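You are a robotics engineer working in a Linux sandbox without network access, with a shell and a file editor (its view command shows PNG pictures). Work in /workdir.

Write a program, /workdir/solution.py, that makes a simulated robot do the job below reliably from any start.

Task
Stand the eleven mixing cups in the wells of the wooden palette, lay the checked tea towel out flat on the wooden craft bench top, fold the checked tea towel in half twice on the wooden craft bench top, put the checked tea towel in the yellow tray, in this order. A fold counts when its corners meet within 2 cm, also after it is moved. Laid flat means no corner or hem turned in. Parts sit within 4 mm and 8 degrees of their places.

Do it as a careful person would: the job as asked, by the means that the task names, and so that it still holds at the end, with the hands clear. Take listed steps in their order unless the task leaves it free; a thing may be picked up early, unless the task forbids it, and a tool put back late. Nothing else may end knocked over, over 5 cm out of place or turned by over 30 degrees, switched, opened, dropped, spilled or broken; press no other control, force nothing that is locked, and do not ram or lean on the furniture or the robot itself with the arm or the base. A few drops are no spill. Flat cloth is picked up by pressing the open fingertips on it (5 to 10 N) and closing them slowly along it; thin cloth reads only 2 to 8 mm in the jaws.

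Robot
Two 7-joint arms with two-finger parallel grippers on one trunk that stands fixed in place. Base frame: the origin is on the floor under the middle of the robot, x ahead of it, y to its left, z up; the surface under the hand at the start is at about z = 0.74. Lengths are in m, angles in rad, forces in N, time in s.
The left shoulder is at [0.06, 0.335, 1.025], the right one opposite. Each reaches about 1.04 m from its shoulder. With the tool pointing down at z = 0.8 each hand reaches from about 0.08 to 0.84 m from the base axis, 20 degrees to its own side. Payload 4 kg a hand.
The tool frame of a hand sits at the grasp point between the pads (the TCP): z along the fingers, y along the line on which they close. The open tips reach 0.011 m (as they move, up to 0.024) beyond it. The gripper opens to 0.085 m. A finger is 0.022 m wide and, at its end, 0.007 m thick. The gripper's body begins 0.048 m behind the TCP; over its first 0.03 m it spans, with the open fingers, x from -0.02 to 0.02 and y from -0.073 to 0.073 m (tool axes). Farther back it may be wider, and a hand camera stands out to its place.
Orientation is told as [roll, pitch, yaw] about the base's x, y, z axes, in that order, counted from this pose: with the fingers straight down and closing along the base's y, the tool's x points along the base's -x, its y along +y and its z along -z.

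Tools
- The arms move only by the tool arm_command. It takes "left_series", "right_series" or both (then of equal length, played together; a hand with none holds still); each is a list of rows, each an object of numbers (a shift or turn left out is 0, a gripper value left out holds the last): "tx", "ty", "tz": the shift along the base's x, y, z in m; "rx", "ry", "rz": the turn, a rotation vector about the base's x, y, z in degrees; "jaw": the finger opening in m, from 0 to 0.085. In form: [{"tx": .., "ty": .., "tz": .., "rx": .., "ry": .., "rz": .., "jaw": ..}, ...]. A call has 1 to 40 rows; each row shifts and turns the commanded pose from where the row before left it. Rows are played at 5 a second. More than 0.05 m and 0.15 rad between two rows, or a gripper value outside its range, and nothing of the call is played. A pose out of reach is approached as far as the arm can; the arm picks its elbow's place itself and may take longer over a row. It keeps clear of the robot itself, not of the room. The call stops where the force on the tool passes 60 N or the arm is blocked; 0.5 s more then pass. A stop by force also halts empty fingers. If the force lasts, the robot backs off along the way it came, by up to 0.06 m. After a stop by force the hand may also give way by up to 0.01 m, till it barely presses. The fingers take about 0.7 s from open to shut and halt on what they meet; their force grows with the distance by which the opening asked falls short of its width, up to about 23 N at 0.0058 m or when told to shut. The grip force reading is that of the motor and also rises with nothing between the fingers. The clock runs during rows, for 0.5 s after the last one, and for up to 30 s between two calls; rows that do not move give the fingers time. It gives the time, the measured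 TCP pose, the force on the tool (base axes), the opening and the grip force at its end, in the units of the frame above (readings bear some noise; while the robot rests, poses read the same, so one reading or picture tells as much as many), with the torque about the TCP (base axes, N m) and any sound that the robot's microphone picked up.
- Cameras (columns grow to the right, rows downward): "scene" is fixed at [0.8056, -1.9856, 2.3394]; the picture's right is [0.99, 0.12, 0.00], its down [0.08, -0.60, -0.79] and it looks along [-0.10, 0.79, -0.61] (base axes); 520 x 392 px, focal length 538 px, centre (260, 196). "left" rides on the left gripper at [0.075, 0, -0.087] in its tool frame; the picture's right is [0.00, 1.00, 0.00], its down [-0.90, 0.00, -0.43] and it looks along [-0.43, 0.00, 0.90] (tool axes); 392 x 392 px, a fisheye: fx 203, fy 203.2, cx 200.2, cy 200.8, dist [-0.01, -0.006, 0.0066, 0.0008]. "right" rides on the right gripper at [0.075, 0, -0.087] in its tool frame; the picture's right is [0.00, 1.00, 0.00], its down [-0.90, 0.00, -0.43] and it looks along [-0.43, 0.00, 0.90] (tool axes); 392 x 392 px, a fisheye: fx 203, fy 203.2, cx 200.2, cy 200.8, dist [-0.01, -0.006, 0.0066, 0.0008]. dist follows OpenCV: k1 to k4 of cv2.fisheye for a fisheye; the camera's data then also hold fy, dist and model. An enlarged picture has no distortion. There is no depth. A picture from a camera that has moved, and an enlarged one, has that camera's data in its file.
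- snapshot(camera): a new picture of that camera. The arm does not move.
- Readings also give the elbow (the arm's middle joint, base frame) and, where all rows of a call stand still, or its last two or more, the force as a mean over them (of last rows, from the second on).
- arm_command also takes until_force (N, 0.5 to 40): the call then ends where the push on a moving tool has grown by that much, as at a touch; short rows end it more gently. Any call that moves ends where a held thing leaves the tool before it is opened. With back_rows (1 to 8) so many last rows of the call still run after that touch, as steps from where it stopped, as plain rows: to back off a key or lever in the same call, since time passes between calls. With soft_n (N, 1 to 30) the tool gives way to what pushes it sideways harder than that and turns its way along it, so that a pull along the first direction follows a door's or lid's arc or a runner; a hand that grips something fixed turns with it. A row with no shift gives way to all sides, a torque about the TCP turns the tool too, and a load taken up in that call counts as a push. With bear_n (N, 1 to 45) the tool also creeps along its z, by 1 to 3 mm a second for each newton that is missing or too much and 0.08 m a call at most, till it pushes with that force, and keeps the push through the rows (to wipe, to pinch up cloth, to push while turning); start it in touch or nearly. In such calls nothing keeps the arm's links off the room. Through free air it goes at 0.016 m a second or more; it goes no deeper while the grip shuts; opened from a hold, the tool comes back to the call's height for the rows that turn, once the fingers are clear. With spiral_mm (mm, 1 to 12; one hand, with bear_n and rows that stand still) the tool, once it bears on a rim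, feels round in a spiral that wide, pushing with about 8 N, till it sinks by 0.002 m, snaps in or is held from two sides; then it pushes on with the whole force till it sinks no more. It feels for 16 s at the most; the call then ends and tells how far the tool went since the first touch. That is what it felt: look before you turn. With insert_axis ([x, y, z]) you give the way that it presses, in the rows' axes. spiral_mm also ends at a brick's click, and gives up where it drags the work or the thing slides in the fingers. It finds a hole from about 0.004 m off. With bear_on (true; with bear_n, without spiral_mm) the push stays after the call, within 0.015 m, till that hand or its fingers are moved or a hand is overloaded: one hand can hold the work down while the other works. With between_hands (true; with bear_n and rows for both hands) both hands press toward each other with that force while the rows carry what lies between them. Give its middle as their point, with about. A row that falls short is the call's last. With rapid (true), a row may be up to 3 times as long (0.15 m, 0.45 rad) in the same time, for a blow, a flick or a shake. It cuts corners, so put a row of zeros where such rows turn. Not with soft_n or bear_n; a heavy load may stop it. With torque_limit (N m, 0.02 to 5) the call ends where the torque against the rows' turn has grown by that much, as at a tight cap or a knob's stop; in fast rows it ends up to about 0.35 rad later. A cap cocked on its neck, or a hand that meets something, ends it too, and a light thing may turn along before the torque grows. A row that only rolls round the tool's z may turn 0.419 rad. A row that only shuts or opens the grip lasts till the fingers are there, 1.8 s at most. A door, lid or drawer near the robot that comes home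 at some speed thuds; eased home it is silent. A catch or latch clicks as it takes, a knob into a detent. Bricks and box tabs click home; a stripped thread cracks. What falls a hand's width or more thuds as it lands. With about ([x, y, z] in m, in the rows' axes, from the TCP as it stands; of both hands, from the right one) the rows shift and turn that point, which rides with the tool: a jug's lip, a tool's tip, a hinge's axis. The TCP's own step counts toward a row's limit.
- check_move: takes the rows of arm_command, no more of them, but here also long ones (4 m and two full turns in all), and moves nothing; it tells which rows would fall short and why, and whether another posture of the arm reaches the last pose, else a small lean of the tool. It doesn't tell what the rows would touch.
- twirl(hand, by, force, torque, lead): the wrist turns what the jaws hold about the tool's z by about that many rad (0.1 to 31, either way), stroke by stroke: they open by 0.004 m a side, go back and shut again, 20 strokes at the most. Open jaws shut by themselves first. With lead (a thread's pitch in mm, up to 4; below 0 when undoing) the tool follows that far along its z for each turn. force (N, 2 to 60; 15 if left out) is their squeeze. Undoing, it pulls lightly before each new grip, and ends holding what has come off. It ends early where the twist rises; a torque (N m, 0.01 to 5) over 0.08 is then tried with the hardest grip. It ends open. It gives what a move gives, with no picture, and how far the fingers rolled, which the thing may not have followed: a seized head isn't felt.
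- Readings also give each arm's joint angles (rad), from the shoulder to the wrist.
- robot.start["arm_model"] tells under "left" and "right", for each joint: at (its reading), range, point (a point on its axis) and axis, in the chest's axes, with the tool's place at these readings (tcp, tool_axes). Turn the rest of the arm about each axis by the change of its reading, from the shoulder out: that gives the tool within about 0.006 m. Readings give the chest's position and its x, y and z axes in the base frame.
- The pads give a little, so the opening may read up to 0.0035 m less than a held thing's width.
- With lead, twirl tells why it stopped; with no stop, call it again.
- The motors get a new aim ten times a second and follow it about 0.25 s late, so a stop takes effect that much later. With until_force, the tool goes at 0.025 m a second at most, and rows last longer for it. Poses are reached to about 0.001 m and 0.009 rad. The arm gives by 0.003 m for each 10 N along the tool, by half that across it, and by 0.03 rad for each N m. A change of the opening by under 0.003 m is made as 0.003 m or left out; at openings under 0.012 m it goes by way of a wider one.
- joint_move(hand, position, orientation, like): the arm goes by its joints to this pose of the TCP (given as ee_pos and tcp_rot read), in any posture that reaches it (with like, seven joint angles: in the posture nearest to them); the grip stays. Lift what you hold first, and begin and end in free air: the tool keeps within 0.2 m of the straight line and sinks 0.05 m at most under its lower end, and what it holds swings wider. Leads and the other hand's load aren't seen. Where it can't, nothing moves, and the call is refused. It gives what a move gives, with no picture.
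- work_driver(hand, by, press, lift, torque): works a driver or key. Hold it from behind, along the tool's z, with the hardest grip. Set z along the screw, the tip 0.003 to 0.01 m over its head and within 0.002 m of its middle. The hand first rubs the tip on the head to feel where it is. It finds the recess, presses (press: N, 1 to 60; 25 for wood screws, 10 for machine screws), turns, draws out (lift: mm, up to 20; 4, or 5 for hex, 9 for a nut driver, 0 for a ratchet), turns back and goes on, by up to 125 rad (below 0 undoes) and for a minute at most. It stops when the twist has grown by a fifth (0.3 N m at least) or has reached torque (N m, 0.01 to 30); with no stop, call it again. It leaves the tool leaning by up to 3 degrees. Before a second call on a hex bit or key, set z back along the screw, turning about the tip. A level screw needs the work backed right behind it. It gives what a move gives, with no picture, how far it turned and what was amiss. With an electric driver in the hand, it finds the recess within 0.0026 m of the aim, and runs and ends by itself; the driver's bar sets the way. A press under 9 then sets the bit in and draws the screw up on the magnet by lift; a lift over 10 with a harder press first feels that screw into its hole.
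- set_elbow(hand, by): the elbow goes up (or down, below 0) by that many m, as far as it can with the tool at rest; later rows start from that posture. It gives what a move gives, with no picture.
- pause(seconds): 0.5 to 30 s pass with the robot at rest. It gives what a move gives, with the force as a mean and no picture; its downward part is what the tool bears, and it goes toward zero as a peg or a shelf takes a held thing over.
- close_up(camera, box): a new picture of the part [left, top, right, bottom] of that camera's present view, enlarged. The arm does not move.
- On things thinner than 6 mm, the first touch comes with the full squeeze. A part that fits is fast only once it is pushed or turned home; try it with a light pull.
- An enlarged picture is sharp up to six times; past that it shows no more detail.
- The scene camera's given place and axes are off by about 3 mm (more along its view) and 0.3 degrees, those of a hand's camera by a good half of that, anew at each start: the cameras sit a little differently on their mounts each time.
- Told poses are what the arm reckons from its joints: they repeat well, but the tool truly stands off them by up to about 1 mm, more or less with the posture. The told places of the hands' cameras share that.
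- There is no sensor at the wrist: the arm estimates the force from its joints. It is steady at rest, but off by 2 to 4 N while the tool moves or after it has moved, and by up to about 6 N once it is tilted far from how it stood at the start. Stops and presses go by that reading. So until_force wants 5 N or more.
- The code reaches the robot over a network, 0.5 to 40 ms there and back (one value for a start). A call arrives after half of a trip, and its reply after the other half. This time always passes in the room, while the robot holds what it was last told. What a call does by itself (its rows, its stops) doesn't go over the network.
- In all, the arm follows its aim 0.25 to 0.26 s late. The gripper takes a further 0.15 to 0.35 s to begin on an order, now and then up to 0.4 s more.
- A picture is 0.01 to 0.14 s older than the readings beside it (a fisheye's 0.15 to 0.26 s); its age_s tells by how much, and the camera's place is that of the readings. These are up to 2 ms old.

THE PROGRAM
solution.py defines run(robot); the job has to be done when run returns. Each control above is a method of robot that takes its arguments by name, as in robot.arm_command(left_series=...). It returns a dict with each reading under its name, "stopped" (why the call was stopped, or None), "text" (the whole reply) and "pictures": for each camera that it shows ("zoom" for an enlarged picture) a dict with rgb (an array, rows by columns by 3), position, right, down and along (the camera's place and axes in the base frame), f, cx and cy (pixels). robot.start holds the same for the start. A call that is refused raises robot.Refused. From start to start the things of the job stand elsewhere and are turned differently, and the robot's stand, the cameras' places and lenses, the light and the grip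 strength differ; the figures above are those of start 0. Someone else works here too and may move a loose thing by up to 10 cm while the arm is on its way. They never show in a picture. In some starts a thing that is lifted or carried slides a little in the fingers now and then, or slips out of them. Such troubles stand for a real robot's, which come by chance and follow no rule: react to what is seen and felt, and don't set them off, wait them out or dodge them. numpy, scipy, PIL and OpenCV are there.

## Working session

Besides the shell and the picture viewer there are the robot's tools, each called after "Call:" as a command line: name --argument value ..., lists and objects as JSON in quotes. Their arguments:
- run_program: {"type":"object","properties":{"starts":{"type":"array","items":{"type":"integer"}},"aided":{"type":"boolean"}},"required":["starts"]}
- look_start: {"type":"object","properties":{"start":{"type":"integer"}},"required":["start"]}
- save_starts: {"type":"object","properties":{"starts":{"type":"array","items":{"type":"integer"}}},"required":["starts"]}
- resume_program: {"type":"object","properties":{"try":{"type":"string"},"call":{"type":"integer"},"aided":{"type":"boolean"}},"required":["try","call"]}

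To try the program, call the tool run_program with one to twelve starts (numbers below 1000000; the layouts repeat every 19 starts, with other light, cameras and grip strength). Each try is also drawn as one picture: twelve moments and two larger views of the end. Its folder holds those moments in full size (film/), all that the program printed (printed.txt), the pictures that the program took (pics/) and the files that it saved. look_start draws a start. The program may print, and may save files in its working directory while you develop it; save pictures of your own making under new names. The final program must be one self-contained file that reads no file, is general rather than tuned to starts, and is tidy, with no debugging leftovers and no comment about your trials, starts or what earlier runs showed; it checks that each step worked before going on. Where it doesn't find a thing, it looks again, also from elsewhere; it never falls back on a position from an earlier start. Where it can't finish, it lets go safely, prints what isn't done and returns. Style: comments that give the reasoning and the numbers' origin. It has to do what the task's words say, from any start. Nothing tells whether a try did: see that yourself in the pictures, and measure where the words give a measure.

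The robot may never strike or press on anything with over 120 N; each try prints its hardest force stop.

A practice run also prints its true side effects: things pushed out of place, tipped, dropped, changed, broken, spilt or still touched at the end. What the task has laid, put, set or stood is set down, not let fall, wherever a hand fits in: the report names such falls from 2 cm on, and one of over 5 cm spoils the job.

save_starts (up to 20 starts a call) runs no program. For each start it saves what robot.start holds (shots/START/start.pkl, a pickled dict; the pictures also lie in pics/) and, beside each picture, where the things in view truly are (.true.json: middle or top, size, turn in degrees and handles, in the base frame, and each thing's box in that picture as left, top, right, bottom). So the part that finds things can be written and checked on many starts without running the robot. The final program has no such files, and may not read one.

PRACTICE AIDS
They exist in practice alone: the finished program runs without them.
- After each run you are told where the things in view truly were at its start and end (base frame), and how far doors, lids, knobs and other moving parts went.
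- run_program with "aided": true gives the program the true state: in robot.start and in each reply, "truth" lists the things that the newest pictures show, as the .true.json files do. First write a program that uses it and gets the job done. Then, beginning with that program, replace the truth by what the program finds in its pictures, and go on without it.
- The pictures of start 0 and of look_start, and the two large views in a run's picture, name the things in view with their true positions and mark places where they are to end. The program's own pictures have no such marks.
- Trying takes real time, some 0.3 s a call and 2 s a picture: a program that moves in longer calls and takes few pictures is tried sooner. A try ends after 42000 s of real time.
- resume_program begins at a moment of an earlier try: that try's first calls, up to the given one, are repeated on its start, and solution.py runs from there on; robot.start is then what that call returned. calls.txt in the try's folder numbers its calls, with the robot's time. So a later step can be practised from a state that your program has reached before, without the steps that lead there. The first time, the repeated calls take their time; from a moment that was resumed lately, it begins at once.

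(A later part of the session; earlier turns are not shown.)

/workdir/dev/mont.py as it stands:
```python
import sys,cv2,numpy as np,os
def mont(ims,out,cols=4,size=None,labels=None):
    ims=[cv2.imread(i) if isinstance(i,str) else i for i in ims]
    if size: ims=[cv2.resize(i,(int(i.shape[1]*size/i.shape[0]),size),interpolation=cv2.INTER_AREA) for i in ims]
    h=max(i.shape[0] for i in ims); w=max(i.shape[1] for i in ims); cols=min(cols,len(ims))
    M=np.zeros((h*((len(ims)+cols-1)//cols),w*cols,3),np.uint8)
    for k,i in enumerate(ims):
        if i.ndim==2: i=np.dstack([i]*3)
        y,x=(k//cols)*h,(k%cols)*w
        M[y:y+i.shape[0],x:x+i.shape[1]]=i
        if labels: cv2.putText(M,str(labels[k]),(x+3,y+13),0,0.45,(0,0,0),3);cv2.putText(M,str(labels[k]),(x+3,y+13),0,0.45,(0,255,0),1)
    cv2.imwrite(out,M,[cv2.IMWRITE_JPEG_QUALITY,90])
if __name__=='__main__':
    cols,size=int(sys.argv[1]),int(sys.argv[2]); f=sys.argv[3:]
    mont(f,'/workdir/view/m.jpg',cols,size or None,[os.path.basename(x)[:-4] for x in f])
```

Call:
run_program --starts '[0]' --aided true

```text
start 0: the program ran to its end; ended at 37 s after 34 calls; force stops 0; side effects: cup towel is still touched; picture: runs/003_start0/film.png
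truly, at the start (base frame, m): mixing cup middle [0.408, -0.211, 0.764], turned -147.0 degrees; mixing cup middle [0.354, -0.295, 0.756], turned 93.0 degrees; mixing cup middle [0.403, -0.363, 0.764], turned 1.0 degrees; mixing cup middle [0.418, -0.429, 0.764], turned -90.0 degrees; mixing cup middle [0.587, -0.161, 0.756], turned -178.0 degrees; mixing cup middle [0.474, -0.33, 0.764], turned -90.0 degrees; mixing cup middle [0.478, -0.422, 0.764], turned 21.0 degrees; mixing cup middle [0.483, -0.229, 0.764], turned 86.0 degrees; mixing cup middle [0.53, -0.297, 0.764], turned -90.0 degrees; mixing cup middle [0.53, -0.363, 0.764], turned -90.0 degrees; mixing cup middle [0.53, -0.429, 0.764], turned -90.0 degrees; checked tea towel middle [0.595, -0.036, 0.759], its own corners [[0.561, -0.076, 0.741], [0.527, 0.037, 0.741], [0.594, 0.078, 0.742], [0.683, -0.137, 0.741]], 30% lying open; wooden craft bench top top [0.745, -0.005, 0.74], turned -90.0 degrees; towel tray top [0.608, 0.261, 0.744], turned -85.0 degrees; cup board middle [0.56, -0.33, 0.748], turned -90.0 degrees; wooden palette middle [0.65, -0.33, 0.758], turned -90.0 degrees
truly, at the end (base frame, m): mixing cup middle [0.408, -0.211, 0.764], turned -147.0 degrees; mixing cup middle [0.354, -0.295, 0.756], turned 93.0 degrees; mixing cup middle [0.403, -0.363, 0.764], turned 1.0 degrees; mixing cup middle [0.418, -0.429, 0.764], turned -90.0 degrees; mixing cup middle [0.587, -0.161, 0.756], turned -178.0 degrees; mixing cup middle [0.474, -0.33, 0.764], turned -90.0 degrees; mixing cup middle [0.478, -0.422, 0.764], turned 21.0 degrees; mixing cup middle [0.483, -0.229, 0.764], turned 86.0 degrees; mixing cup middle [0.53, -0.297, 0.764], turned -90.0 degrees; mixing cup middle [0.53, -0.363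, 0.764], turned -90.0 degrees; mixing cup middle [0.53, -0.429, 0.764], turned -90.0 degrees; checked tea towel middle [0.611, -0.081, 0.783], its own corners [[0.575, -0.088, 0.741], [0.546, 0.041, 0.745], [0.669, 0.058, 0.741], [0.661, -0.204, 0.86]], 39% lying open; wooden craft bench top top [0.745, -0.005, 0.74], turned -90.0 degrees; towel tray top [0.608, 0.261, 0.744], turned -85.0 degrees; wooden palette middle [0.65, -0.33, 0.758], turned -90.0 degrees; yellow tray middle [0.608, 0.261, 0.752], turned -85.0 degrees
1], [0.63, 0.09, 0.741], [0.66, -0.146, 0.86]], 0.34, 0.902) real 200
0.209 [1.2, 0.6, 1.3] [-0.2, -2.0, 1.6] 0.0 0.002
 towel ([[0.557, -0.079, 0.741], [0.543, 0.054, 0.741], [0.63, 0.09, 0.741], [0.66, -0.151, 0.86]], 0.33, 0.902) real 205
0.22089999999999999 [0.5, 0.9, 2.1] [-1.7, -1.1, 2.9] 0.0 0.002
 towel ([[0.558, -0.079, 0.741], [0.543, 0.054, 0.741], [0.631, 0.089, 0.741], [0.66, -0.156, 0.86]], 0.34, 0.902) real 210
0.23 [0.7, 1.4, 2.3] [0.5, 0.6, 1.6] 0.0 0.002
 towel ([[0.559, -0.079, 0.741], [0.542, 0.053, 0.742], [0.64, 0.086, 0.741], [0.66, -0.16, 0.86]], 0.35, 0.903) real 216
0.2395 [0.1, 1.1, 2.2] [-2.1, -0.6, 1.6] 0.0 0.002
 towel ([[0.56, -0.079, 0.741], [0.542, 0.052, 0.742], [0.643, 0.084, 0.741], [0.661, -0.165, 0.86]], 0.35, 0.902) real 222
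0.2494 [0.1, 0.6, 1.1] [0.6, -0.2, 2.7] 0.0 0.002
 towel ([[0.561, -0.08, 0.741], [0.542, 0.052, 0.742], [0.648, 0.081, 0.741], [0.661, -0.17, 0.86]], 0.35, 0.902) real 228
0.2596 [0.7, 0.4, 1.1] [1.5, -1.2, 1.7] 0.0 0.002
 towel ([[0.562, -0.081, 0.741], [0.542, 0.05, 0.741], [0.651, 0.078, 0.741], [0.661, -0.175, 0.859]], 0.35, 0.902) real 234
0.27049999999999996 [1.2, 0.5, -0.1] [-0.5, -2.3, 2.7] 0.0 0.002
 towel ([[0.564, -0.083, 0.741], [0.543, 0.047, 0.741], [0.656, 0.073, 0.741], [0.661, -0.181, 0.86]], 0.36, 0.902) real 245
0.27490000000000003 [1.3, 1.0, -0.2] [-0.5, -2.2, 2.7] 0.0 0.002
 towel ([[0.564, -0.083, 0.741], [0.543, 0.047, 0.741], [0.656, 0.073, 0.741], [0.661, -0.181, 0.86]], 0.36, 0.902) real 256
0.2854 [1.9, 2.0, 0.7] [0.7, -1.8, 1.8] 0.0 0.002
 towel ([[0.568, -0.087, 0.741], [0.543, 0.046, 0.743], [0.659, 0.07, 0.741], [0.661, -0.186, 0.861]], 0.37, 0.901) real 261
0.2959 [1.0, 1.5, 1.7] [1.4, -2.2, 0.1] 0.0 0.002
 towel ([[0.571, -0.088, 0.741], [0.544, 0.045, 0.744], [0.661, 0.067, 0.741], [0.661, -0.192, 0.86]], 0.38, 0.901) real 266
0.3067 [1.6, 0.9, 1.7] [0.0, -1.5, 2.0] 0.0 0.002
 towel ([[0.572, -0.088, 0.741], [0.544, 0.044, 0.744], [0.664, 0.064, 0.741], [0.66, -0.198, 0.859]], 0.38, 0.9) real 276
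0.3117 [1.3, 0.3, 1.3] [0.1, -1.4, 2.0] 0.0 0.002
 towel ([[0.572, -0.088, 0.741], [0.544, 0.044, 0.744], [0.664, 0.064, 0.741], [0.661, -0.198, 0.859]], 0.38, 0.9) real 280
0.3231 [0.8, 1.7, 0.4] [-0.2, -0.7, 2.3] 0.0 0.002
 towel ([[0.575, -0.088, 0.741], [0.546, 0.041, 0.745], [0.669, 0.058, 0.741], [0.661, -0.204, 0.86]], 0.39, 0.901) real 286
 towel ([[0.575, -0.088, 0.741], [0.546, 0.041, 0.745], [0.669, 0.058, 0.741], [0.661, -0.204, 0.86]], 0.39, 0.901) real 287
```

```bash
cd /workdir; d=$(ls -d runs/* | tail -1); python3 dev/mont.py 4 0 $(ls $d/pics/*.png | grep -v 000_)
```

```text
(no output)
```

View /workdir/view/m.jpg

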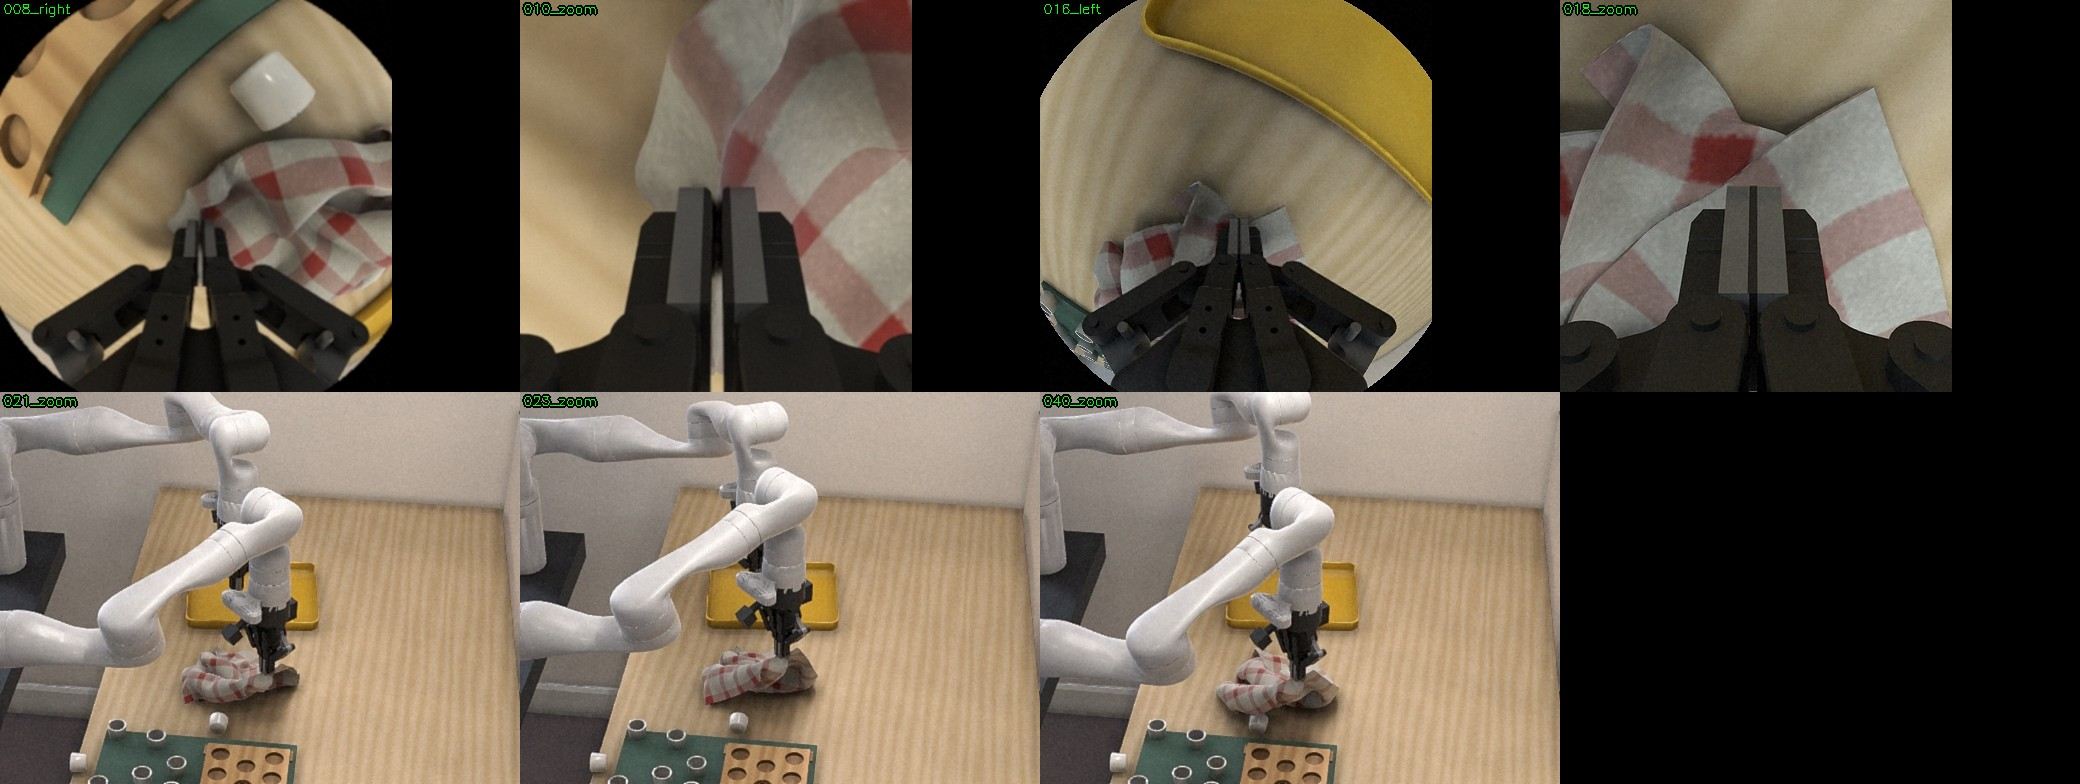

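```bash
cd /workdir && head -32 runs/003_start0/printed.txt | cut -c1-260; cat runs/003_start0/calls.txt | tr '\n' ';'
```

```text
 towel ([[0.561, -0.076, 0.741], [0.527, 0.037, 0.741], [0.594, 0.078, 0.742], [0.683, -0.137, 0.741]], 0.3, 0.802) real 0
above t 5.3 right [0.6707, -0.1243, 0.7748] [0.0, 0.002, 0.786] F [-0.5, -0.2, 4.4] w 0.0404 0.1 q [-0.066, 1.419, -1.398, 0.969, 1.347, 1.52, 3.044]
STOP stopped in row 5 (right hand): the force on the tool changed by as much as was asked; the commanded pose now lies on the row's line, as far along as the tool got
touch t 6.8 right [0.671, -0.1242, 0.7651] [-0.002, 0.002, 0.786] F [-0.4, 0.1, 1.7] w 0.0408 0.4 q [-0.066, 1.429, -1.386, 0.976, 1.351, 1.503, 3.04]
shut t 11.9 right [0.6714, -0.1231, 0.7669] [0.002, -0.002, 0.782] F [-1.1, -1.5, 7.8] w 0.002 22.8 q [-0.066, 1.424, -1.384, 0.972, 1.344, 1.499, 3.039]
 towel ([[0.56, -0.077, 0.741], [0.527, 0.037, 0.741], [0.594, 0.078, 0.742], [0.672, -0.123, 0.74]], 0.3, 0.802) real 69
 t 12.8 right [0.6709, -0.1242, 0.805] [0.002, -0.002, 0.782] F [0.4, -1.1, -0.2] w 0.002 22.8 q [-0.061, 1.367, -1.391, 0.951, 1.3, 1.545, 3.054]
 towel ([[0.56, -0.077, 0.741], [0.527, 0.037, 0.741], [0.594, 0.078, 0.742], [0.661, -0.137, 0.745]], 0.31, 0.802) real 79
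above t 16.4 left [0.5944, 0.06, 0.7748] [0.004, 0.002, -1.047] F [0.7, 1.8, 2.8] w 0.0404 0.0 q [-0.01, 1.344, -1.316, 1.213, 1.269, 1.421, 3.039]
STOP stopped in row 5 (left hand): the force on the tool changed by as much as was asked; the commanded pose now lies on the row's line, as far along as the tool got
touch t 17.8 left [0.5947, 0.0595, 0.7676] [0.0, 0.0, -1.047] F [-1.1, 0.6, 3.9] w 0.0404 0.7 q [-0.01, 1.351, -1.307, 1.213, 1.271, 1.407, 3.04]
shut t 21.5 left [0.5941, 0.0595, 0.7685] [-0.004, -0.002, -1.049] F [0.2, -0.5, 6.4] w 0.0 18.5 q [-0.012, 1.349, -1.306, 1.215, 1.264, 1.405, 3.044]
 towel ([[0.556, -0.079, 0.741], [0.544, 0.054, 0.742], [0.611, 0.089, 0.742], [0.66, -0.136, 0.744]], 0.32, 0.8) real 160
 t 22.4 left [0.5946, 0.0606, 0.8067] [-0.002, 0.0, -1.049] F [1.7, 0.4, 2.4] w 0.0 18.2 q [-0.01, 1.292, -1.323, 1.19, 1.215, 1.454, 3.067]
 towel ([[0.556, -0.079, 0.741], [0.543, 0.055, 0.741], [0.614, 0.09, 0.742], [0.661, -0.136, 0.744]], 0.32, 0.799) real 170
 towel ([[0.555, -0.079, 0.741], [0.543, 0.054, 0.741], [0.614, 0.09, 0.742], [0.666, -0.138, 0.822]], 0.32, 0.864) real 185
 towel ([[0.557, -0.079, 0.741], [0.543, 0.054, 0.741], [0.626, 0.09, 0.741], [0.661, -0.143, 0.86]], 0.32, 0.902) real 194
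0.19920000000000002 [0.2, 0.4, 2.2] [0.0, -2.1, 1.4] 0.0 0.002
 towel ([[0.557, -0.079, 0.741], [0.543, 0.054, 0.741], [0.63, 0.09, 0.741], [0.66, -0.146, 0.86]], 0.34, 0.902) real 200
0.209 [1.2, 0.6, 1.3] [-0.2, -2.0, 1.6] 0.0 0.002
 towel ([[0.557, -0.079, 0.741], [0.543, 0.054, 0.741], [0.63, 0.09, 0.741], [0.66, -0.151, 0.86]], 0.33, 0.902) real 205
0.22089999999999999 [0.5, 0.9, 2.1] [-1.7, -1.1, 2.9] 0.0 0.002
 towel ([[0.558, -0.079, 0.741], [0.543, 0.054, 0.741], [0.631, 0.089, 0.741], [0.66, -0.156, 0.86]], 0.34, 0.902) real 210
0.23 [0.7, 1.4, 2.3] [0.5, 0.6, 1.6] 0.0 0.002
 towel ([[0.559, -0.079, 0.741], [0.542, 0.053, 0.742], [0.64, 0.086, 0.741], [0.66, -0.16, 0.86]], 0.35, 0.903) real 216
0.2395 [0.1, 1.1, 2.2] [-2.1, -0.6, 1.6] 0.0 0.002
 towel ([[0.56, -0.079, 0.741], [0.542, 0.052, 0.742], [0.643, 0.084, 0.741], [0.661, -0.165, 0.86]], 0.35, 0.902) real 222
0.2494 [0.1, 0.6, 1.1] [0.6, -0.2, 2.7] 0.0 0.002
 towel ([[0.561, -0.08, 0.741], [0.542, 0.052, 0.742], [0.648, 0.081, 0.741], [0.661, -0.17, 0.86]], 0.35, 0.902) real 228
0.2596 [0.7, 0.4, 1.1] [1.5, -1.2, 1.7] 0.0 0.002
 towel ([[0.562, -0.081, 0.741], [0.542, 0.05, 0.741], [0.651, 0.078, 0.741], [0.661, -0.175, 0.859]], 0.35, 0.902) real 234
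0.27049999999999996 [1.2, 0.5, -0.1] [-0.5, -2.3, 2.7] 0.0 0.002
1 1.5 s arm_command;2 4.2 s arm_command;3 5.3 s arm_command;4 6.8 s arm_command;5 11.9 s arm_command;6 11.9 s snapshot;7 12.8 s arm_command;8 12.8 s close_up;9 15.2 s arm_command;10 16.4 s arm_command;11 17.8 s arm_command;12 21.5 s arm_command;13 21.5 s snapshot;14 22.4 s arm_command;15 22.4 s close_up;16 23.8 s arm_command;17 23.8 s close_up;18 24.7 s arm_command;19 24.7 s close_up;20 25.4 s arm_command;21 26.1 s arm_command;22 26.8 s arm_command;23 27.5 s arm_command;24 28.3 s arm_command;25 29.0 s arm_command;26 29.7 s arm_command;27 31.2 s arm_command;28 32.6 s arm_command;29 33.3 s arm_command;30 34.0 s arm_command;31 35.5 s arm_command;32 36.2 s arm_command;33 37.1 s arm_command;34 37.1 s close_up;
```

```bash
cd /workdir && cat > dev/x_base.py <<'E'
import numpy as np, cv2, pickle, time, os
from scipy.spatial.transform import Rotation as Rot
R0=np.diag([-1.,1.,-1.])
T0=time.time()
def Rof(q):
    return (Rot.from_rotvec([q[4],q[5],0],degrees=True)*Rot.from_euler('z',q[3],degrees=True)).as_matrix()@R0
def P(p,yaw,tilt=0,toward=0):
    a=np.radians(toward)
    return np.array([p[0],p[1],p[2],yaw,tilt*np.sin(a),-tilt*np.cos(a)],float)
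def ext(w): return 0.024-0.055*(1-np.sqrt(1-((w/2-0.007)/0.055)**2))
H=('left','right')
class Bot:
    def __init__(s,robot):
        s.r=robot; s.last=robot.start; s.n=0; s.q={}; s.k={}
        if 'left_ee_pos' not in s.last: s.last=robot.pause(seconds=0.5)
        for h in H: s.q[h]=s.meas(h,None); s.k[h]=1
    def pos(s,h): return np.array(s.last[h+'_ee_pos'])
    def R(s,h): return Rot.from_euler('xyz',s.last[h+'_tcp_rot']).as_matrix()@R0
    def meas(s,h,near):
        R=s.R(h); z=R[:,2]; ax=np.cross([0,0,-1],z); n=np.linalg.norm(ax)
        v=ax/max(n,1e-9)*np.arctan2(n,-z[2])
        M=Rot.from_rotvec(-v).as_matrix()@R@R0.T; y=np.degrees(np.arctan2(M[1,0],M[0,0]))
        if near is None: near=135 if h=='left' else -135
        y=near+(y-near+180)%360-180
        return np.r_[s.pos(h),y,np.degrees(v[:2])]
    def cmd(s,sync=True,**k):
        t=time.time(); t0=s.last['t']
        s.last=s.r.arm_command(**k)
        print(f"   [call {s.last['t']-t0:.1f}s sim {time.time()-t:.1f}s real]",s.last['stopped'] or '',[(a,b) for a,b in s.last.items() if a not in('stopped','text','t','truth','pictures') and not a.startswith(('left_','right_','chest','left joints','right joints'))] or '')
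        if sync:
            for h in H:
                if h+'_series' in k: s.q[h]=s.meas(h,s.q[h][3]); s.k[h]=0
        return s.last
    def go(s,step=0.045,ang=8.3,jaw=None,**k):
        W={h:np.atleast_2d(k.pop(h)) for h in H if h in k}
        rows={h:[] for h in W}; cur={h:s.q[h].copy() for h in W}
        for i in range(len(next(iter(W.values())))):
            n=max(1,*[int(np.ceil(max(np.linalg.norm((W[h][i]-cur[h])[:3])/step,np.linalg.norm((W[h][i]-cur[h])[3:])/ang))) for h in W])
            while True:
                seg={}
                for h in W:
                    Q=np.linspace(cur[h],W[h][i],n+1); seg[h]=[np.r_[(b-a)[:3],Rot.from_matrix(Rof(b)@Rof(a).T).as_rotvec(degrees=True)] for a,b in zip(Q,Q[1:])]
                if max(np.linalg.norm(r[3:]) for h in W for r in seg[h])<=ang*1.02: break
                n+=1
            for h in W:
                for r in seg[h]:
                    d=dict(zip(('tx','ty','tz','rx','ry','rz'),map(float,r)))
                    j=jaw.get(h) if isinstance(jaw,dict) else jaw
                    if j is not None: d['jaw']=j
                    rows[h].append(d)
                cur[h]=W[h][i]
        N=len(next(iter(rows.values())))
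        for a in range(0,N,40):
            r=s.cmd(False,**{h+'_series':rows[h][a:a+40] for h in W},**k)
            if r['stopped']: break
        for h in W:
            m=s.meas(h,cur[h][3]); e=m-cur[h]
            if r['stopped'] or np.linalg.norm(e[:3])>0.004 or np.linalg.norm(e[3:])>2:
                if not r['stopped']: print('   OFF',h,e.round(3))
                s.q[h]=m; s.k[h]=0
            else:
                s.k[h]+=1; s.q[h]=cur[h]+e/min(s.k[h],5)
        return r
    def jaw(s,h,w): return s.cmd(False,**{h+'_series':[dict(jaw=w)]})
    def up(s,dz,*hs,**k): return s.go(**{h:s.q[h]+[0,0,dz,0,0,0] for h in hs},**k)
    def save(s,tag,rep):
        s.n+=1; rep=dict(rep); rep['last']={k:v for k,v in s.last.items() if k!='pictures'}
        pickle.dump(rep,open(f'r{s.n:03d}_{tag}.pkl','wb'))
    def snap(s,c,tag=''):
        rep=s.r.snapshot(camera=c); s.save(tag+c,rep); return rep
    def zoom(s,c,box,tag=''):
        rep=s.r.close_up(camera=c,box=[float(b) for b in box]); s.save(tag+c+'Z',rep); return rep
    def scene(s,p,r=0.3):
        if not hasattr(s,'sc'): s.sc=s.r.start['pictures'].get('scene') or s.r.snapshot(camera='scene')['pictures']['scene']
        c=s.sc; d=np.array(p)-c['position']; z=d@c['along']; u=c['cx']+c['f']*(d@c['right'])/z; v=c['cy']+c['f']*(d@c['down'])/z; w=c['f']*r/z
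        return s.zoom('scene',[max(0,u-w*1.3),max(0,v-w),min(520,u+w*1.3),min(392,v+w)])
    def st(s,h,tag=''):
        L=s.last; print(tag,'t',L['t'],h,L[h+'_ee_pos'],L[h+'_tcp_rot'],'F',L[h+'_wrist_force'],'T',L[h+'_ft_torque'],'w',L[h+'_gripper_width'],L[h+'_gripper_force'],'q7',L[h+'_joint angles'][6])
def towel(rep):
    for t in rep.get('truth',[]):
        if 'tea towel' in t['name']: return t
def tw(rep,tag=''):
    t=towel(rep); print(tag,'towel',None if t is None else (t['own_corners'],t['lies_open'],t['top_z']),'real',round(time.time()-T0))
    return t
def thing(rep,name):
    for t in rep.get('truth',[]):
        if name in t['name']: return t
def pinch(b,h,xy,yaw,w=0.04,F=9):
    b.go(**{h:[P([xy[0],xy[1],0.84],yaw),P([xy[0],xy[1],0.79],yaw),P([xy[0],xy[1],0.769],yaw)]},jaw=w)
    r=b.cmd(**{h+'_series':[dict(jaw=w)]*3+[dict(jaw=float(x)) for x in np.linspace(w,0,7)[1:]]+[dict(jaw=0)]},bear_n=F); b.st(h,'shut')
    b.up(0.03,h); b.st(h,'up')
    return b.last[h+'_gripper_width']>0.0005
E
cat > dev/x2.py <<'E'
def run(robot):
    print('began',time.strftime('%X'),os.cpu_count())
    b=Bot(robot)
    t=tw(robot.start); C=np.array(t['own_corners']); c=np.array(t['centre'])
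    def inset(k,m=0.02): 
        d=(c-C[k])[:2]; return C[k][:2]+m*d/np.linalg.norm(d)
    b.go(left=P([0.5,0.3,1.0],180),right=P([c[0]-0.05,c[1]-0.05,0.95],-135),rapid=True,step=0.1,ang=20)
    pinch(b,'right',inset(3),-135)
    b.go(right=[P([c[0],c[1],0.95],-135),P([c[0]-0.05,c[1],1.25],-180)],left=[P([0.5,0.3,1.0],225,30,-90),P([c[0]-0.05,c[1]+0.25,1.0],270,90,-90)]); b.st('left'); b.st('right')
    tw(b.snap('left')); tw(b.scene([c[0],c[1],1.0]))
    b.go(right=P([c[0]-0.05,c[1],1.25],-90))
    tw(b.snap('left')); tw(b.snap('right'))
    print('ended',time.strftime('%X'))
E
cat dev/x_base.py dev/x2.py > solution.py
```

```text
(no output)
```

Call:
run_program --starts '[2,3,5,17]' --aided true

```text
start 2: the program ran to its end; ended at 10 s after 10 calls; force stops 0; side effects: none; picture: runs/004_start2/film.png
truly, at the start (base frame, m): mixing cup middle [0.368, -0.381, 0.764], turned -90.0 degrees; mixing cup middle [0.368, -0.447, 0.764], turned -90.0 degrees; mixing cup middle [0.336, -0.522, 0.764], turned 130.0 degrees; mixing cup middle [0.368, -0.579, 0.764], turned -90.0 degrees; mixing cup middle [0.424, -0.414, 0.764], turned -90.0 degrees; mixing cup middle [0.424, -0.48, 0.764], turned -90.0 degrees; mixing cup middle [0.424, -0.546, 0.764], turned -90.0 degrees; mixing cup middle [0.427, -0.349, 0.764], turned -12.0 degrees; mixing cup middle [0.48, -0.447, 0.764], turned -90.0 degrees; mixing cup middle [0.48, -0.513, 0.764], turned -90.0 degrees; mixing cup middle [0.474, -0.596, 0.764], turned -4.0 degrees; checked tea towel middle [0.599, -0.192, 0.761], its own corners [[0.572, -0.221, 0.741], [0.534, -0.13, 0.776], [0.591, -0.073, 0.741], [0.679, -0.294, 0.741]], 28% lying open; wooden craft bench top top [0.695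, -0.155, 0.74], turned -90.0 degrees; towel tray top [0.519, 0.185, 0.744], turned -82.0 degrees; cup board middle [0.51, -0.48, 0.748], turned -90.0 degrees; wooden palette middle [0.6, -0.48, 0.758], turned -90.0 degrees
truly, at the end (base frame, m): mixing cup middle [0.368, -0.381, 0.764], turned -90.0 degrees; mixing cup middle [0.368, -0.447, 0.764], turned -90.0 degrees; mixing cup middle [0.336, -0.522, 0.764], turned 130.0 degrees; mixing cup middle [0.368, -0.579, 0.764], turned -90.0 degrees; mixing cup middle [0.424, -0.414, 0.764], turned -90.0 degrees; mixing cup middle [0.424, -0.48, 0.764], turned -90.0 degrees; mixing cup middle [0.424, -0.546, 0.764], turned -90.0 degrees; mixing cup middle [0.427, -0.349, 0.764], turned -12.0 degrees; mixing cup middle [0.48, -0.447, 0.764], turned -90.0 degrees; mixing cup middle [0.48, -0.513, 0.764], turned -90.0 degrees; mixing cup middle [0.474, -0.596, 0.764], turned -4.0 degrees; checked tea towel middle [0.599, -0.192, 0.761], its own corners [[0.572, -0.221, 0.741], [0.534, -0.13, 0.776], [0.591, -0.073, 0.741], [0.679, -0.294, 0.741]], 28% lying open; wooden craft bench top top [0.695, -0.155, 0.74], turned -90.0 degrees; towel tray top [0.519, 0.185, 0.744], turned -82.0 degrees; cup board middle [0.51, -0.48, 0.748], turned -90.0 degrees; wooden palette middle [0.6, -0.48, 0.758], turned -90.0 degrees
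began 05:52:37 2
 towel ([[0.572, -0.221, 0.741], [0.534, -0.13, 0.776], [0.591, -0.073, 0.741], [0.679, -0.294, 0.741]], 0.28, 0.81) real 0
   [call 2.1s sim 5.1s real]  [('right hand out of reach, approached as far as the arm can', 'row 5 (row 5: joint 6, 7 at its end (1 is at the shoulder); short by 0.024 m and 0.262 rad)')]
   OFF left [-5.5000e-02 -1.2000e-01  2.6000e-02 -7.9618e+01 -1.9000e-01  8.2000e-02]
   OFF right [-5.1000e-02 -9.2000e-02  3.9000e-02  7.5011e+01 -4.2000e-02 -1.5700e-01]
   [call 1.5s sim 2.9s real]  [('right hand out of reach, approached as far as the arm can', 'row 1 (row 1: joint 6, 7 at its end (1 is at the shoulder); short by 0.022 m and 0.122 rad)')]
   OFF right [-1.6900e-01 -5.6000e-02  2.1900e-01  7.5069e+01 -4.2000e-02 -1.5700e-01]
   [call 3.9s sim 8.7s real]  
shut t 7.5 right [0.4982, -0.3348, 0.9504] [0.003, 0.0, -1.046] F [0.7, 0.0, 0.7] T [0.06, -0.02, -0.09] w 0.0 30.1 q7 -3.046
   [call 0.8s sim 2.2s real]  
up t 8.3 right [0.4985, -0.3349, 0.9811] [0.003, -0.002, -1.047] F [0.8, 2.4, -1.1] T [-0.16, -0.13, -0.04] w 0.0 29.7 q7 -3.063
   [call 0.7s sim 3.0s real]  [('right hand out of reach, approached as far as the arm can', 'row 1 (row 1: joint 6, 7 at its end (1 is at the shoulder); short by 0.01 m and 0.07 rad)')]
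   OFF left [-1.01000e-01  1.29000e-01  2.40000e-02 -1.62295e+02  8.80990e+01
  1.15000e-01]
   OFF right [-5.10000e-02 -1.42000e-01 -2.70000e-01  1.19496e+02 -4.30000e-02
 -1.56000e-01]
 t 9.0 left [0.4479, 0.1873, 1.0239] [0.012, 0.031, 1.88] F [1.6, 1.1, -0.6] T [-0.1, 0.19, 0.04] w 0.0851 0.0 q7 1.124
 t 9.0 right [0.4979, -0.3342, 0.9795] [0.002, -0.002, -1.056] F [1.2, 0.8, 1.0] T [-0.03, -0.12, 0.01] w 0.0 29.9 q7 -3.065
 towel ([[0.572, -0.221, 0.741], [0.534, -0.13, 0.776], [0.591, -0.073, 0.741], [0.679, -0.294, 0.741]], 0.28, 0.81) real 24
 towel ([[0.572, -0.221, 0.741], [0.534, -0.13, 0.776], [0.591, -0.073, 0.741], [0.679, -0.294, 0.741]], 0.28, 0.81) real 25
   [call 0.8s sim 2.2s real]  [('right hand out of reach, approached as far as the arm can', 'row 1 (row 1: joint 6, 7 at its end (1 is at the shoulder); short by 0.042 m and 0.07 rad)')]
   OFF right [-0.051 -0.142 -0.268 29.496  0.239 -0.655]
 towel ([[0.572, -0.221, 0.741], [0.534, -0.13, 0.776], [0.591, -0.073, 0.741], [0.679, -0.294, 0.741]], 0.28, 0.81) real 28
 towel ([[0.572, -0.221, 0.741], [0.534, -0.13, 0.776], [0.591, -0.073, 0.741], [0.679, -0.294, 0.741]], 0.28, 0.81) real 30
ended 05:53:07

start 3: the program ran to its end; ended at 16 s after 10 calls; force stops 0; side effects: cup towel is still touched; picture: runs/004_start3/film.png
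truly, at the start (base frame, m): mixing cup middle [0.558, -0.28, 0.758], turned 146.0 degrees; mixing cup middle [0.418, -0.397, 0.764], turned -90.0 degrees; mixing cup middle [0.418, -0.463, 0.764], turned -90.0 degrees; mixing cup middle [0.396, -0.524, 0.764], turned -11.0 degrees; mixing cup middle [0.482, -0.3, 0.764], turned -10.0 degrees; mixing cup middle [0.474, -0.43, 0.764], turned -90.0 degrees; mixing cup middle [0.474, -0.496, 0.764], turned -90.0 degrees; mixing cup middle [0.47, -0.55, 0.764], turned 97.0 degrees; mixing cup middle [0.53, -0.397, 0.764], turned -90.0 degrees; mixing cup middle [0.53, -0.463, 0.764], turned -90.0 degrees; mixing cup middle [0.53, -0.529, 0.764], turned -90.0 degrees; checked tea towel middle [0.65, -0.147, 0.76], its own corners [[0.618, -0.178, 0.741], [0.562, -0.067, 0.756], [0.619, -0.065, 0.742], [0.757, -0.226, 0.741]], 31% lying open; wooden craft bench top top [0.745, -0.105, 0.74], turned -90.0 degrees; towel tray top [0.588, 0.241, 0.744], turned -85.0 degrees; cup board middle [0.56, -0.43, 0.748], turned -90.0 degrees; wooden palette middle [0.65, -0.43, 0.758], turned -90.0 degrees
truly, at the end (base frame, m): mixing cup middle [0.558, -0.28, 0.758], turned 146.0 degrees; mixing cup middle [0.418, -0.397, 0.764], turned -90.0 degrees; mixing cup middle [0.418, -0.463, 0.764], turned -90.0 degrees; mixing cup middle [0.396, -0.524, 0.764], turned -11.0 degrees; mixing cup middle [0.482, -0.3, 0.764], turned -10.0 degrees; mixing cup middle [0.474, -0.43, 0.764], turned -90.0 degrees; mixing cup middle [0.474, -0.496, 0.764], turned -90.0 degrees; mixing cup middle [0.47, -0.55, 0.764], turned 97.0 degrees; mixing cup middle [0.53, -0.397, 0.764], turned -90.0 degrees; mixing cup middle [0.53, -0.463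, 0.764], turned -90.0 degrees; mixing cup middle [0.53, -0.529, 0.764], turned -90.0 degrees; checked tea towel middle [0.613, -0.15, 0.954], its own corners [[0.542, -0.203, 0.895], [0.625, -0.094, 0.741], [0.651, -0.112, 0.848], [0.6, -0.176, 1.095]], 13% lying open; wooden craft bench top top [0.745, -0.105, 0.74], turned -90.0 degrees; towel tray top [0.588, 0.241, 0.744], turned -85.0 degrees; yellow tray middle [0.588, 0.241, 0.752], turned -85.0 degrees
began 05:52:36 2
 towel ([[0.618, -0.178, 0.741], [0.562, -0.067, 0.756], [0.619, -0.065, 0.742], [0.757, -0.226, 0.741]], 0.31, 0.804) real 0
   [call 2.8s sim 6.7s real]  
   [call 2.0s sim 6.1s real]  
   [call 4.1s sim 33.0s real]  
shut t 8.9 right [0.7436, -0.2151, 0.7659] [0.005, 0.003, -2.354] F [1.2, -0.7, 9.2] T [-0.18, -0.05, 0.02] w 0.0019 36.7 q7 0.799
   [call 0.8s sim 8.9s real]  
   OFF right [-0.002  0.001 -0.007 -0.057 -0.001  0.243]
up t 9.7 right [0.7412, -0.2145, 0.7885] [0.002, 0.0, -2.355] F [0.0, -0.6, 0.8] T [0.07, 0.02, -0.01] w 0.0019 36.7 q7 0.792
   [call 4.7s sim 35.7s real]  [('right hand out of reach, approached as far as the arm can', 'row 14 (row 14: joint 6 at its end (1 is at the shoulder); short by 0.008 m and 0.017 rad)')]
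   OFF left [-2.9000e-02  6.0000e-02  1.0000e-03 -1.3570e+01  1.8138e+01  1.9000e-02]
   OFF right [ 1.5000e-02 -1.0000e-03 -9.8000e-02  1.4415e+01  2.0900e-01 -1.2400e-01]
 t 14.4 left [0.5707, 0.1627, 1.0006] [0.621, -1.178, -2.23] F [4.1, -0.4, -3.8] T [-0.55, 0.25, -0.29] w 0.0851 0.0 q7 -0.45
 t 14.4 right [0.6151, -0.1478, 1.1518] [-0.003, 0.003, -2.89] F [0.6, -1.0, 0.6] T [0.18, -0.01, 0.06] w 0.0019 36.7 q7 -0.059
 towel ([[0.544, -0.199, 0.891], [0.633, -0.087, 0.741], [0.647, -0.116, 0.843], [0.599, -0.175, 1.092]], 0.12, 1.14) real 94
 towel ([[0.544, -0.2, 0.892], [0.633, -0.087, 0.741], [0.647, -0.117, 0.843], [0.599, -0.175, 1.092]], 0.12, 1.14) real 95
   [call 1.1s sim 7.6s real]  [('right hand out of reach, approached as far as the arm can', 'row 1 (row 1: joint 6 at its end (1 is at the shoulder); short by 0.006 m and 0.07 rad)')]
   OFF right [ 1.4000e-02 -1.0000e-03 -9.5000e-02 -7.1459e+01  2.9100e-01 -5.0700e-01]
 towel ([[0.541, -0.203, 0.895], [0.625, -0.094, 0.741], [0.65, -0.112, 0.847], [0.6, -0.176, 1.095]], 0.12, 1.143) real 104
 towel ([[0.542, -0.203, 0.895], [0.625, -0.094, 0.741], [0.65, -0.112, 0.848], [0.6, -0.176, 1.095]], 0.13, 1.143) real 105
ended 05:54:21

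start 5: the program ran to its end; ended at 17 s after 10 calls; force stops 0; side effects: cup towel is still touched; picture: runs/004_start5/film.png
truly, at the start (base frame, m): mixing cup middle [0.368, -0.331, 0.764], turned -90.0 degrees; mixing cup middle [0.368, -0.397, 0.764], turned -90.0 degrees; mixing cup middle [0.336, -0.478, 0.764], turned -91.0 degrees; mixing cup middle [0.368, -0.529, 0.764], turned -90.0 degrees; mixing cup middle [0.422, -0.309, 0.764], turned -26.0 degrees; mixing cup middle [0.428, -0.379, 0.764], turned -16.0 degrees; mixing cup middle [0.416, -0.549, 0.764], turned 102.0 degrees; mixing cup middle [0.48, -0.331, 0.764], turned -90.0 degrees; mixing cup middle [0.48, -0.397, 0.764], turned -90.0 degrees; mixing cup middle [0.417, -0.488, 0.764], turned 96.0 degrees; mixing cup middle [0.48, -0.529, 0.764], turned -90.0 degrees; checked tea towel middle [0.54, -0.084, 0.758], its own corners [[0.523, -0.113, 0.741], [0.479, 0.004, 0.741], [0.54, 0.028, 0.741], [0.642, -0.193, 0.741]], 28% lying open; wooden craft bench top top [0.695, -0.105, 0.74], turned -90.0 degrees; towel tray top [0.502, 0.22, 0.744], turned -77.0 degrees; yellow tray middle [0.502, 0.22, 0.752], turned -77.0 degrees; cup board middle [0.51, -0.43, 0.748], turned -90.0 degrees
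truly, at the end (base frame, m): mixing cup middle [0.368, -0.331, 0.764], turned -90.0 degrees; mixing cup middle [0.368, -0.397, 0.764], turned -90.0 degrees; mixing cup middle [0.336, -0.478, 0.764], turned -91.0 degrees; mixing cup middle [0.368, -0.529, 0.764], turned -90.0 degrees; mixing cup middle [0.422, -0.309, 0.764], turned -26.0 degrees; mixing cup middle [0.428, -0.379, 0.764], turned -16.0 degrees; mixing cup middle [0.416, -0.549, 0.764], turned 102.0 degrees; mixing cup middle [0.48, -0.331, 0.764], turned -90.0 degrees; mixing cup middle [0.48, -0.397, 0.764], turned -90.0 degrees; mixing cup middle [0.417, -0.488, 0.764], turned 96.0 degrees; mixing cup middle [0.48, -0.529, 0.764], turned -90.0 degrees; checked tea towel middle [0.495, -0.084, 1.016], its own corners [[0.483, -0.123, 0.993], [0.505, -0.115, 0.787], [0.478, -0.027, 0.904], [0.48, -0.096, 1.198]], 14% lying open; wooden craft bench top top [0.695, -0.105, 0.74], turned -90.0 degrees; towel tray top [0.502, 0.22, 0.744], turned -77.0 degrees; yellow tray middle [0.502, 0.22, 0.752], turned -77.0 degrees
began 05:52:37 2
 towel ([[0.523, -0.113, 0.741], [0.479, 0.004, 0.741], [0.54, 0.028, 0.741], [0.642, -0.193, 0.741]], 0.28, 0.8) real 0
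   [call 3.0s sim 5.9s real]  
   [call 2.2s sim 6.8s real]  
   [call 4.2s sim 30.4s real]  
shut t 9.4 right [0.6302, -0.1783, 0.7653] [0.005, 0.007, -2.351] F [-0.5, -0.5, 9.4] T [0.19, -0.03, 0.04] w 0.0028 33.8 q7 0.815
   [call 0.8s sim 7.7s real]  
   OFF right [-0.002 -0.    -0.006 -0.114 -0.083  0.243]
up t 10.2 right [0.6279, -0.1786, 0.7898] [0.003, 0.003, -2.353] F [-0.4, 0.3, 0.9] T [0.11, -0.14, 0.07] w 0.0028 33.6 q7 0.801
   [call 5.2s sim 45.4s real]  [('right hand out of reach, approached as far as the arm can', 'row 17 (row 17: joint 6 at its end (1 is at the shoulder); short by 0.019 m and 0.052 rad)')]
   OFF right [ 2.000e-03 -2.000e-03 -1.800e-02  2.624e+00  1.252e+00 -1.032e+00]
 t 15.4 left [0.4899, 0.1669, 1.0005] [0.794, -1.571, -2.365] F [-0.5, -0.7, 2.7] T [0.57, -0.5, -0.32] w 0.0851 0.0 q7 -0.363
 t 15.4 right [0.492, -0.0857, 1.2315] [-0.021, 0.019, -3.096] F [-0.1, 0.3, -0.8] T [-0.12, 0.0, -0.04] w 0.0028 33.8 q7 -0.438
 towel ([[0.479, -0.11, 0.991], [0.506, -0.119, 0.786], [0.504, -0.026, 0.9], [0.478, -0.092, 1.196]], 0.14, 1.221) real 99
 towel ([[0.478, -0.112, 0.991], [0.504, -0.119, 0.786], [0.505, -0.026, 0.9], [0.478, -0.092, 1.196]], 0.14, 1.221) real 100
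   [call 1.2s sim 12.0s real]  [('right hand out of reach, approached as far as the arm can', 'row 3 (row 3: joint 6 at its end (1 is at the shoulder); short by 0.003 m and 0.14 rad)')]
   OFF right [ 0.000e+00 -2.000e-03 -1.700e-02 -7.168e+01  1.120e+00 -1.379e+00]
 towel ([[0.483, -0.124, 0.993], [0.505, -0.114, 0.787], [0.48, -0.025, 0.904], [0.48, -0.096, 1.198]], 0.14, 1.223) real 113
 towel ([[0.483, -0.123, 0.993], [0.505, -0.114, 0.787], [0.479, -0.026, 0.904], [0.48, -0.096, 1.198]], 0.14, 1.223) real 114
ended 05:54:32

start 17: the program ran to its end; ended at 9 s after 10 calls; force stops 0; side effects: none; picture: runs/004_start17/film.png
truly, at the start (base frame, m): mixing cup middle [0.305, -0.213, 0.756], turned -174.0 degrees; mixing cup middle [0.366, -0.448, 0.764], turned 179.0 degrees; mixing cup middle [0.318, -0.413, 0.764], turned -90.0 degrees; mixing cup middle [0.306, -0.469, 0.764], turned 138.0 degrees; mixing cup middle [0.374, -0.314, 0.764], turned -90.0 degrees; mixing cup middle [0.374, -0.38, 0.764], turned -90.0 degrees; mixing cup middle [0.377, -0.498, 0.764], turned 10.0 degrees; mixing cup middle [0.435, -0.251, 0.764], turned 22.0 degrees; mixing cup middle [0.43, -0.347, 0.764], turned -90.0 degrees; mixing cup middle [0.43, -0.413, 0.764], turned -90.0 degrees; mixing cup middle [0.43, -0.479, 0.764], turned -90.0 degrees; checked tea towel middle [0.531, -0.104, 0.755], its own corners [[0.502, -0.133, 0.741], [0.483, 0.001, 0.744], [0.55, -0.014, 0.741], [0.609, -0.189, 0.741]], 35% lying open; wooden craft bench top top [0.645, -0.055, 0.74], turned -90.0 degrees; towel tray top [0.481, 0.239, 0.744], turned -60.0 degrees; wooden palette middle [0.55, -0.38, 0.758], turned -90.0 degrees; cup board middle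 [0.46, -0.38, 0.748], turned -90.0 degrees
truly, at the end (base frame, m): mixing cup middle [0.305, -0.213, 0.756], turned -174.0 degrees; mixing cup middle [0.366, -0.448, 0.764], turned 179.0 degrees; mixing cup middle [0.318, -0.413, 0.764], turned -90.0 degrees; mixing cup middle [0.306, -0.469, 0.764], turned 138.0 degrees; mixing cup middle [0.374, -0.314, 0.764], turned -90.0 degrees; mixing cup middle [0.374, -0.38, 0.764], turned -90.0 degrees; mixing cup middle [0.377, -0.498, 0.764], turned 10.0 degrees; mixing cup middle [0.435, -0.251, 0.764], turned 22.0 degrees; mixing cup middle [0.43, -0.347, 0.764], turned -90.0 degrees; mixing cup middle [0.43, -0.413, 0.764], turned -90.0 degrees; mixing cup middle [0.43, -0.479, 0.764], turned -90.0 degrees; checked tea towel middle [0.531, -0.104, 0.755], its own corners [[0.502, -0.133, 0.741], [0.483, 0.001, 0.744], [0.55, -0.014, 0.741], [0.609, -0.189, 0.741]], 35% lying open; wooden craft bench top top [0.645, -0.055, 0.74], turned -90.0 degrees; towel tray top [0.481, 0.239, 0.744], turned -60.0 degrees; wooden palette middle [0.55, -0.38, 0.758], turned -90.0 degrees; cup board middle [0.46, -0.38, 0.748], turned -90.0 degrees
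began 05:52:38 2
 towel ([[0.502, -0.133, 0.741], [0.483, 0.001, 0.744], [0.55, -0.014, 0.741], [0.609, -0.189, 0.741]], 0.35, 0.789) real 0
   [call 2.0s sim 4.7s real]  [('right hand out of reach, approached as far as the arm can', 'row 4 (row 4: joint 6, 7 at its end (1 is at the shoulder); short by 0.009 m and 0.087 rad)')]
   OFF left [-3.60000e-02 -1.01000e-01  5.80000e-02 -1.08094e+02 -2.72000e-01
  8.90000e-02]
   OFF right [ 4.8000e-02 -1.4000e-01  4.2000e-02  8.5898e+01  6.3000e-02 -2.4800e-01]
   [call 1.3s sim 3.0s real]  [('right hand out of reach, approached as far as the arm can', 'row 1 (row 1: joint 6, 7 at its end (1 is at the shoulder); short by 0.018 m and 0.14 rad)')]
   OFF right [-6.8000e-02 -1.2000e-01  2.2200e-01  8.5439e+01  9.9000e-02 -2.9200e-01]
   [call 3.9s sim 8.8s real]  
shut t 7.2 right [0.5276, -0.2938, 0.9534] [0.005, -0.002, -0.865] F [1.0, -0.1, -0.4] T [-0.07, 0.05, 0.23] w 0.0 30.7 q7 -3.042
   [call 0.8s sim 2.4s real]  
up t 8.0 right [0.528, -0.2939, 0.9838] [0.007, -0.002, -0.866] F [1.2, -0.1, -1.3] T [0.07, 0.01, 0.19] w 0.0 30.2 q7 -3.063
   [call 0.7s sim 2.6s real]  [('right hand out of reach, approached as far as the arm can', 'row 1 (row 1: joint 6, 7 at its end (1 is at the shoulder); short by 0.009 m and 0.07 rad)')]
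   OFF left [-1.50000e-02  5.90000e-02  5.50000e-02  1.70101e+02  8.84000e+01
  1.63000e-01]
   OFF right [ 4.60000e-02 -1.89000e-01 -2.68000e-01  1.29924e+02  1.70000e-01
 -3.81000e-01]
 t 8.7 left [0.466, 0.2046, 1.0552] [-0.002, 0.028, 1.398] F [1.3, -1.1, 1.5] T [0.16, 0.11, -0.1] w 0.0852 0.1 q7 1.609
 t 8.7 right [0.5269, -0.2932, 0.9823] [0.007, -0.002, -0.874] F [1.4, 0.8, -1.1] T [0.0, 0.05, 0.18] w 0.0 30.6 q7 -3.06
 towel ([[0.502, -0.133, 0.741], [0.483, 0.001, 0.744], [0.55, -0.014, 0.741], [0.609, -0.189, 0.741]], 0.35, 0.789) real 23
 towel ([[0.502, -0.133, 0.741], [0.483, 0.001, 0.744], [0.55, -0.014, 0.741], [0.609, -0.189, 0.741]], 0.35, 0.789) real 24
   [call 0.7s sim 1.8s real]  [('right hand out of reach, approached as far as the arm can', 'row 1 (row 1: joint 6, 7 at its end (1 is at the shoulder); short by 0.04 m and 0.087 rad)')]
   OFF right [ 0.045 -0.188 -0.266 39.924  0.17  -0.381]
 towel ([[0.502, -0.133, 0.741], [0.483, 0.001, 0.744], [0.55, -0.014, 0.741], [0.609, -0.189, 0.741]], 0.35, 0.789) real 26
 towel ([[0.502, -0.133, 0.741], [0.483, 0.001, 0.744], [0.55, -0.014, 0.741], [0.609, -0.189, 0.741]], 0.35, 0.789) real 27
ended 05:53:06
```

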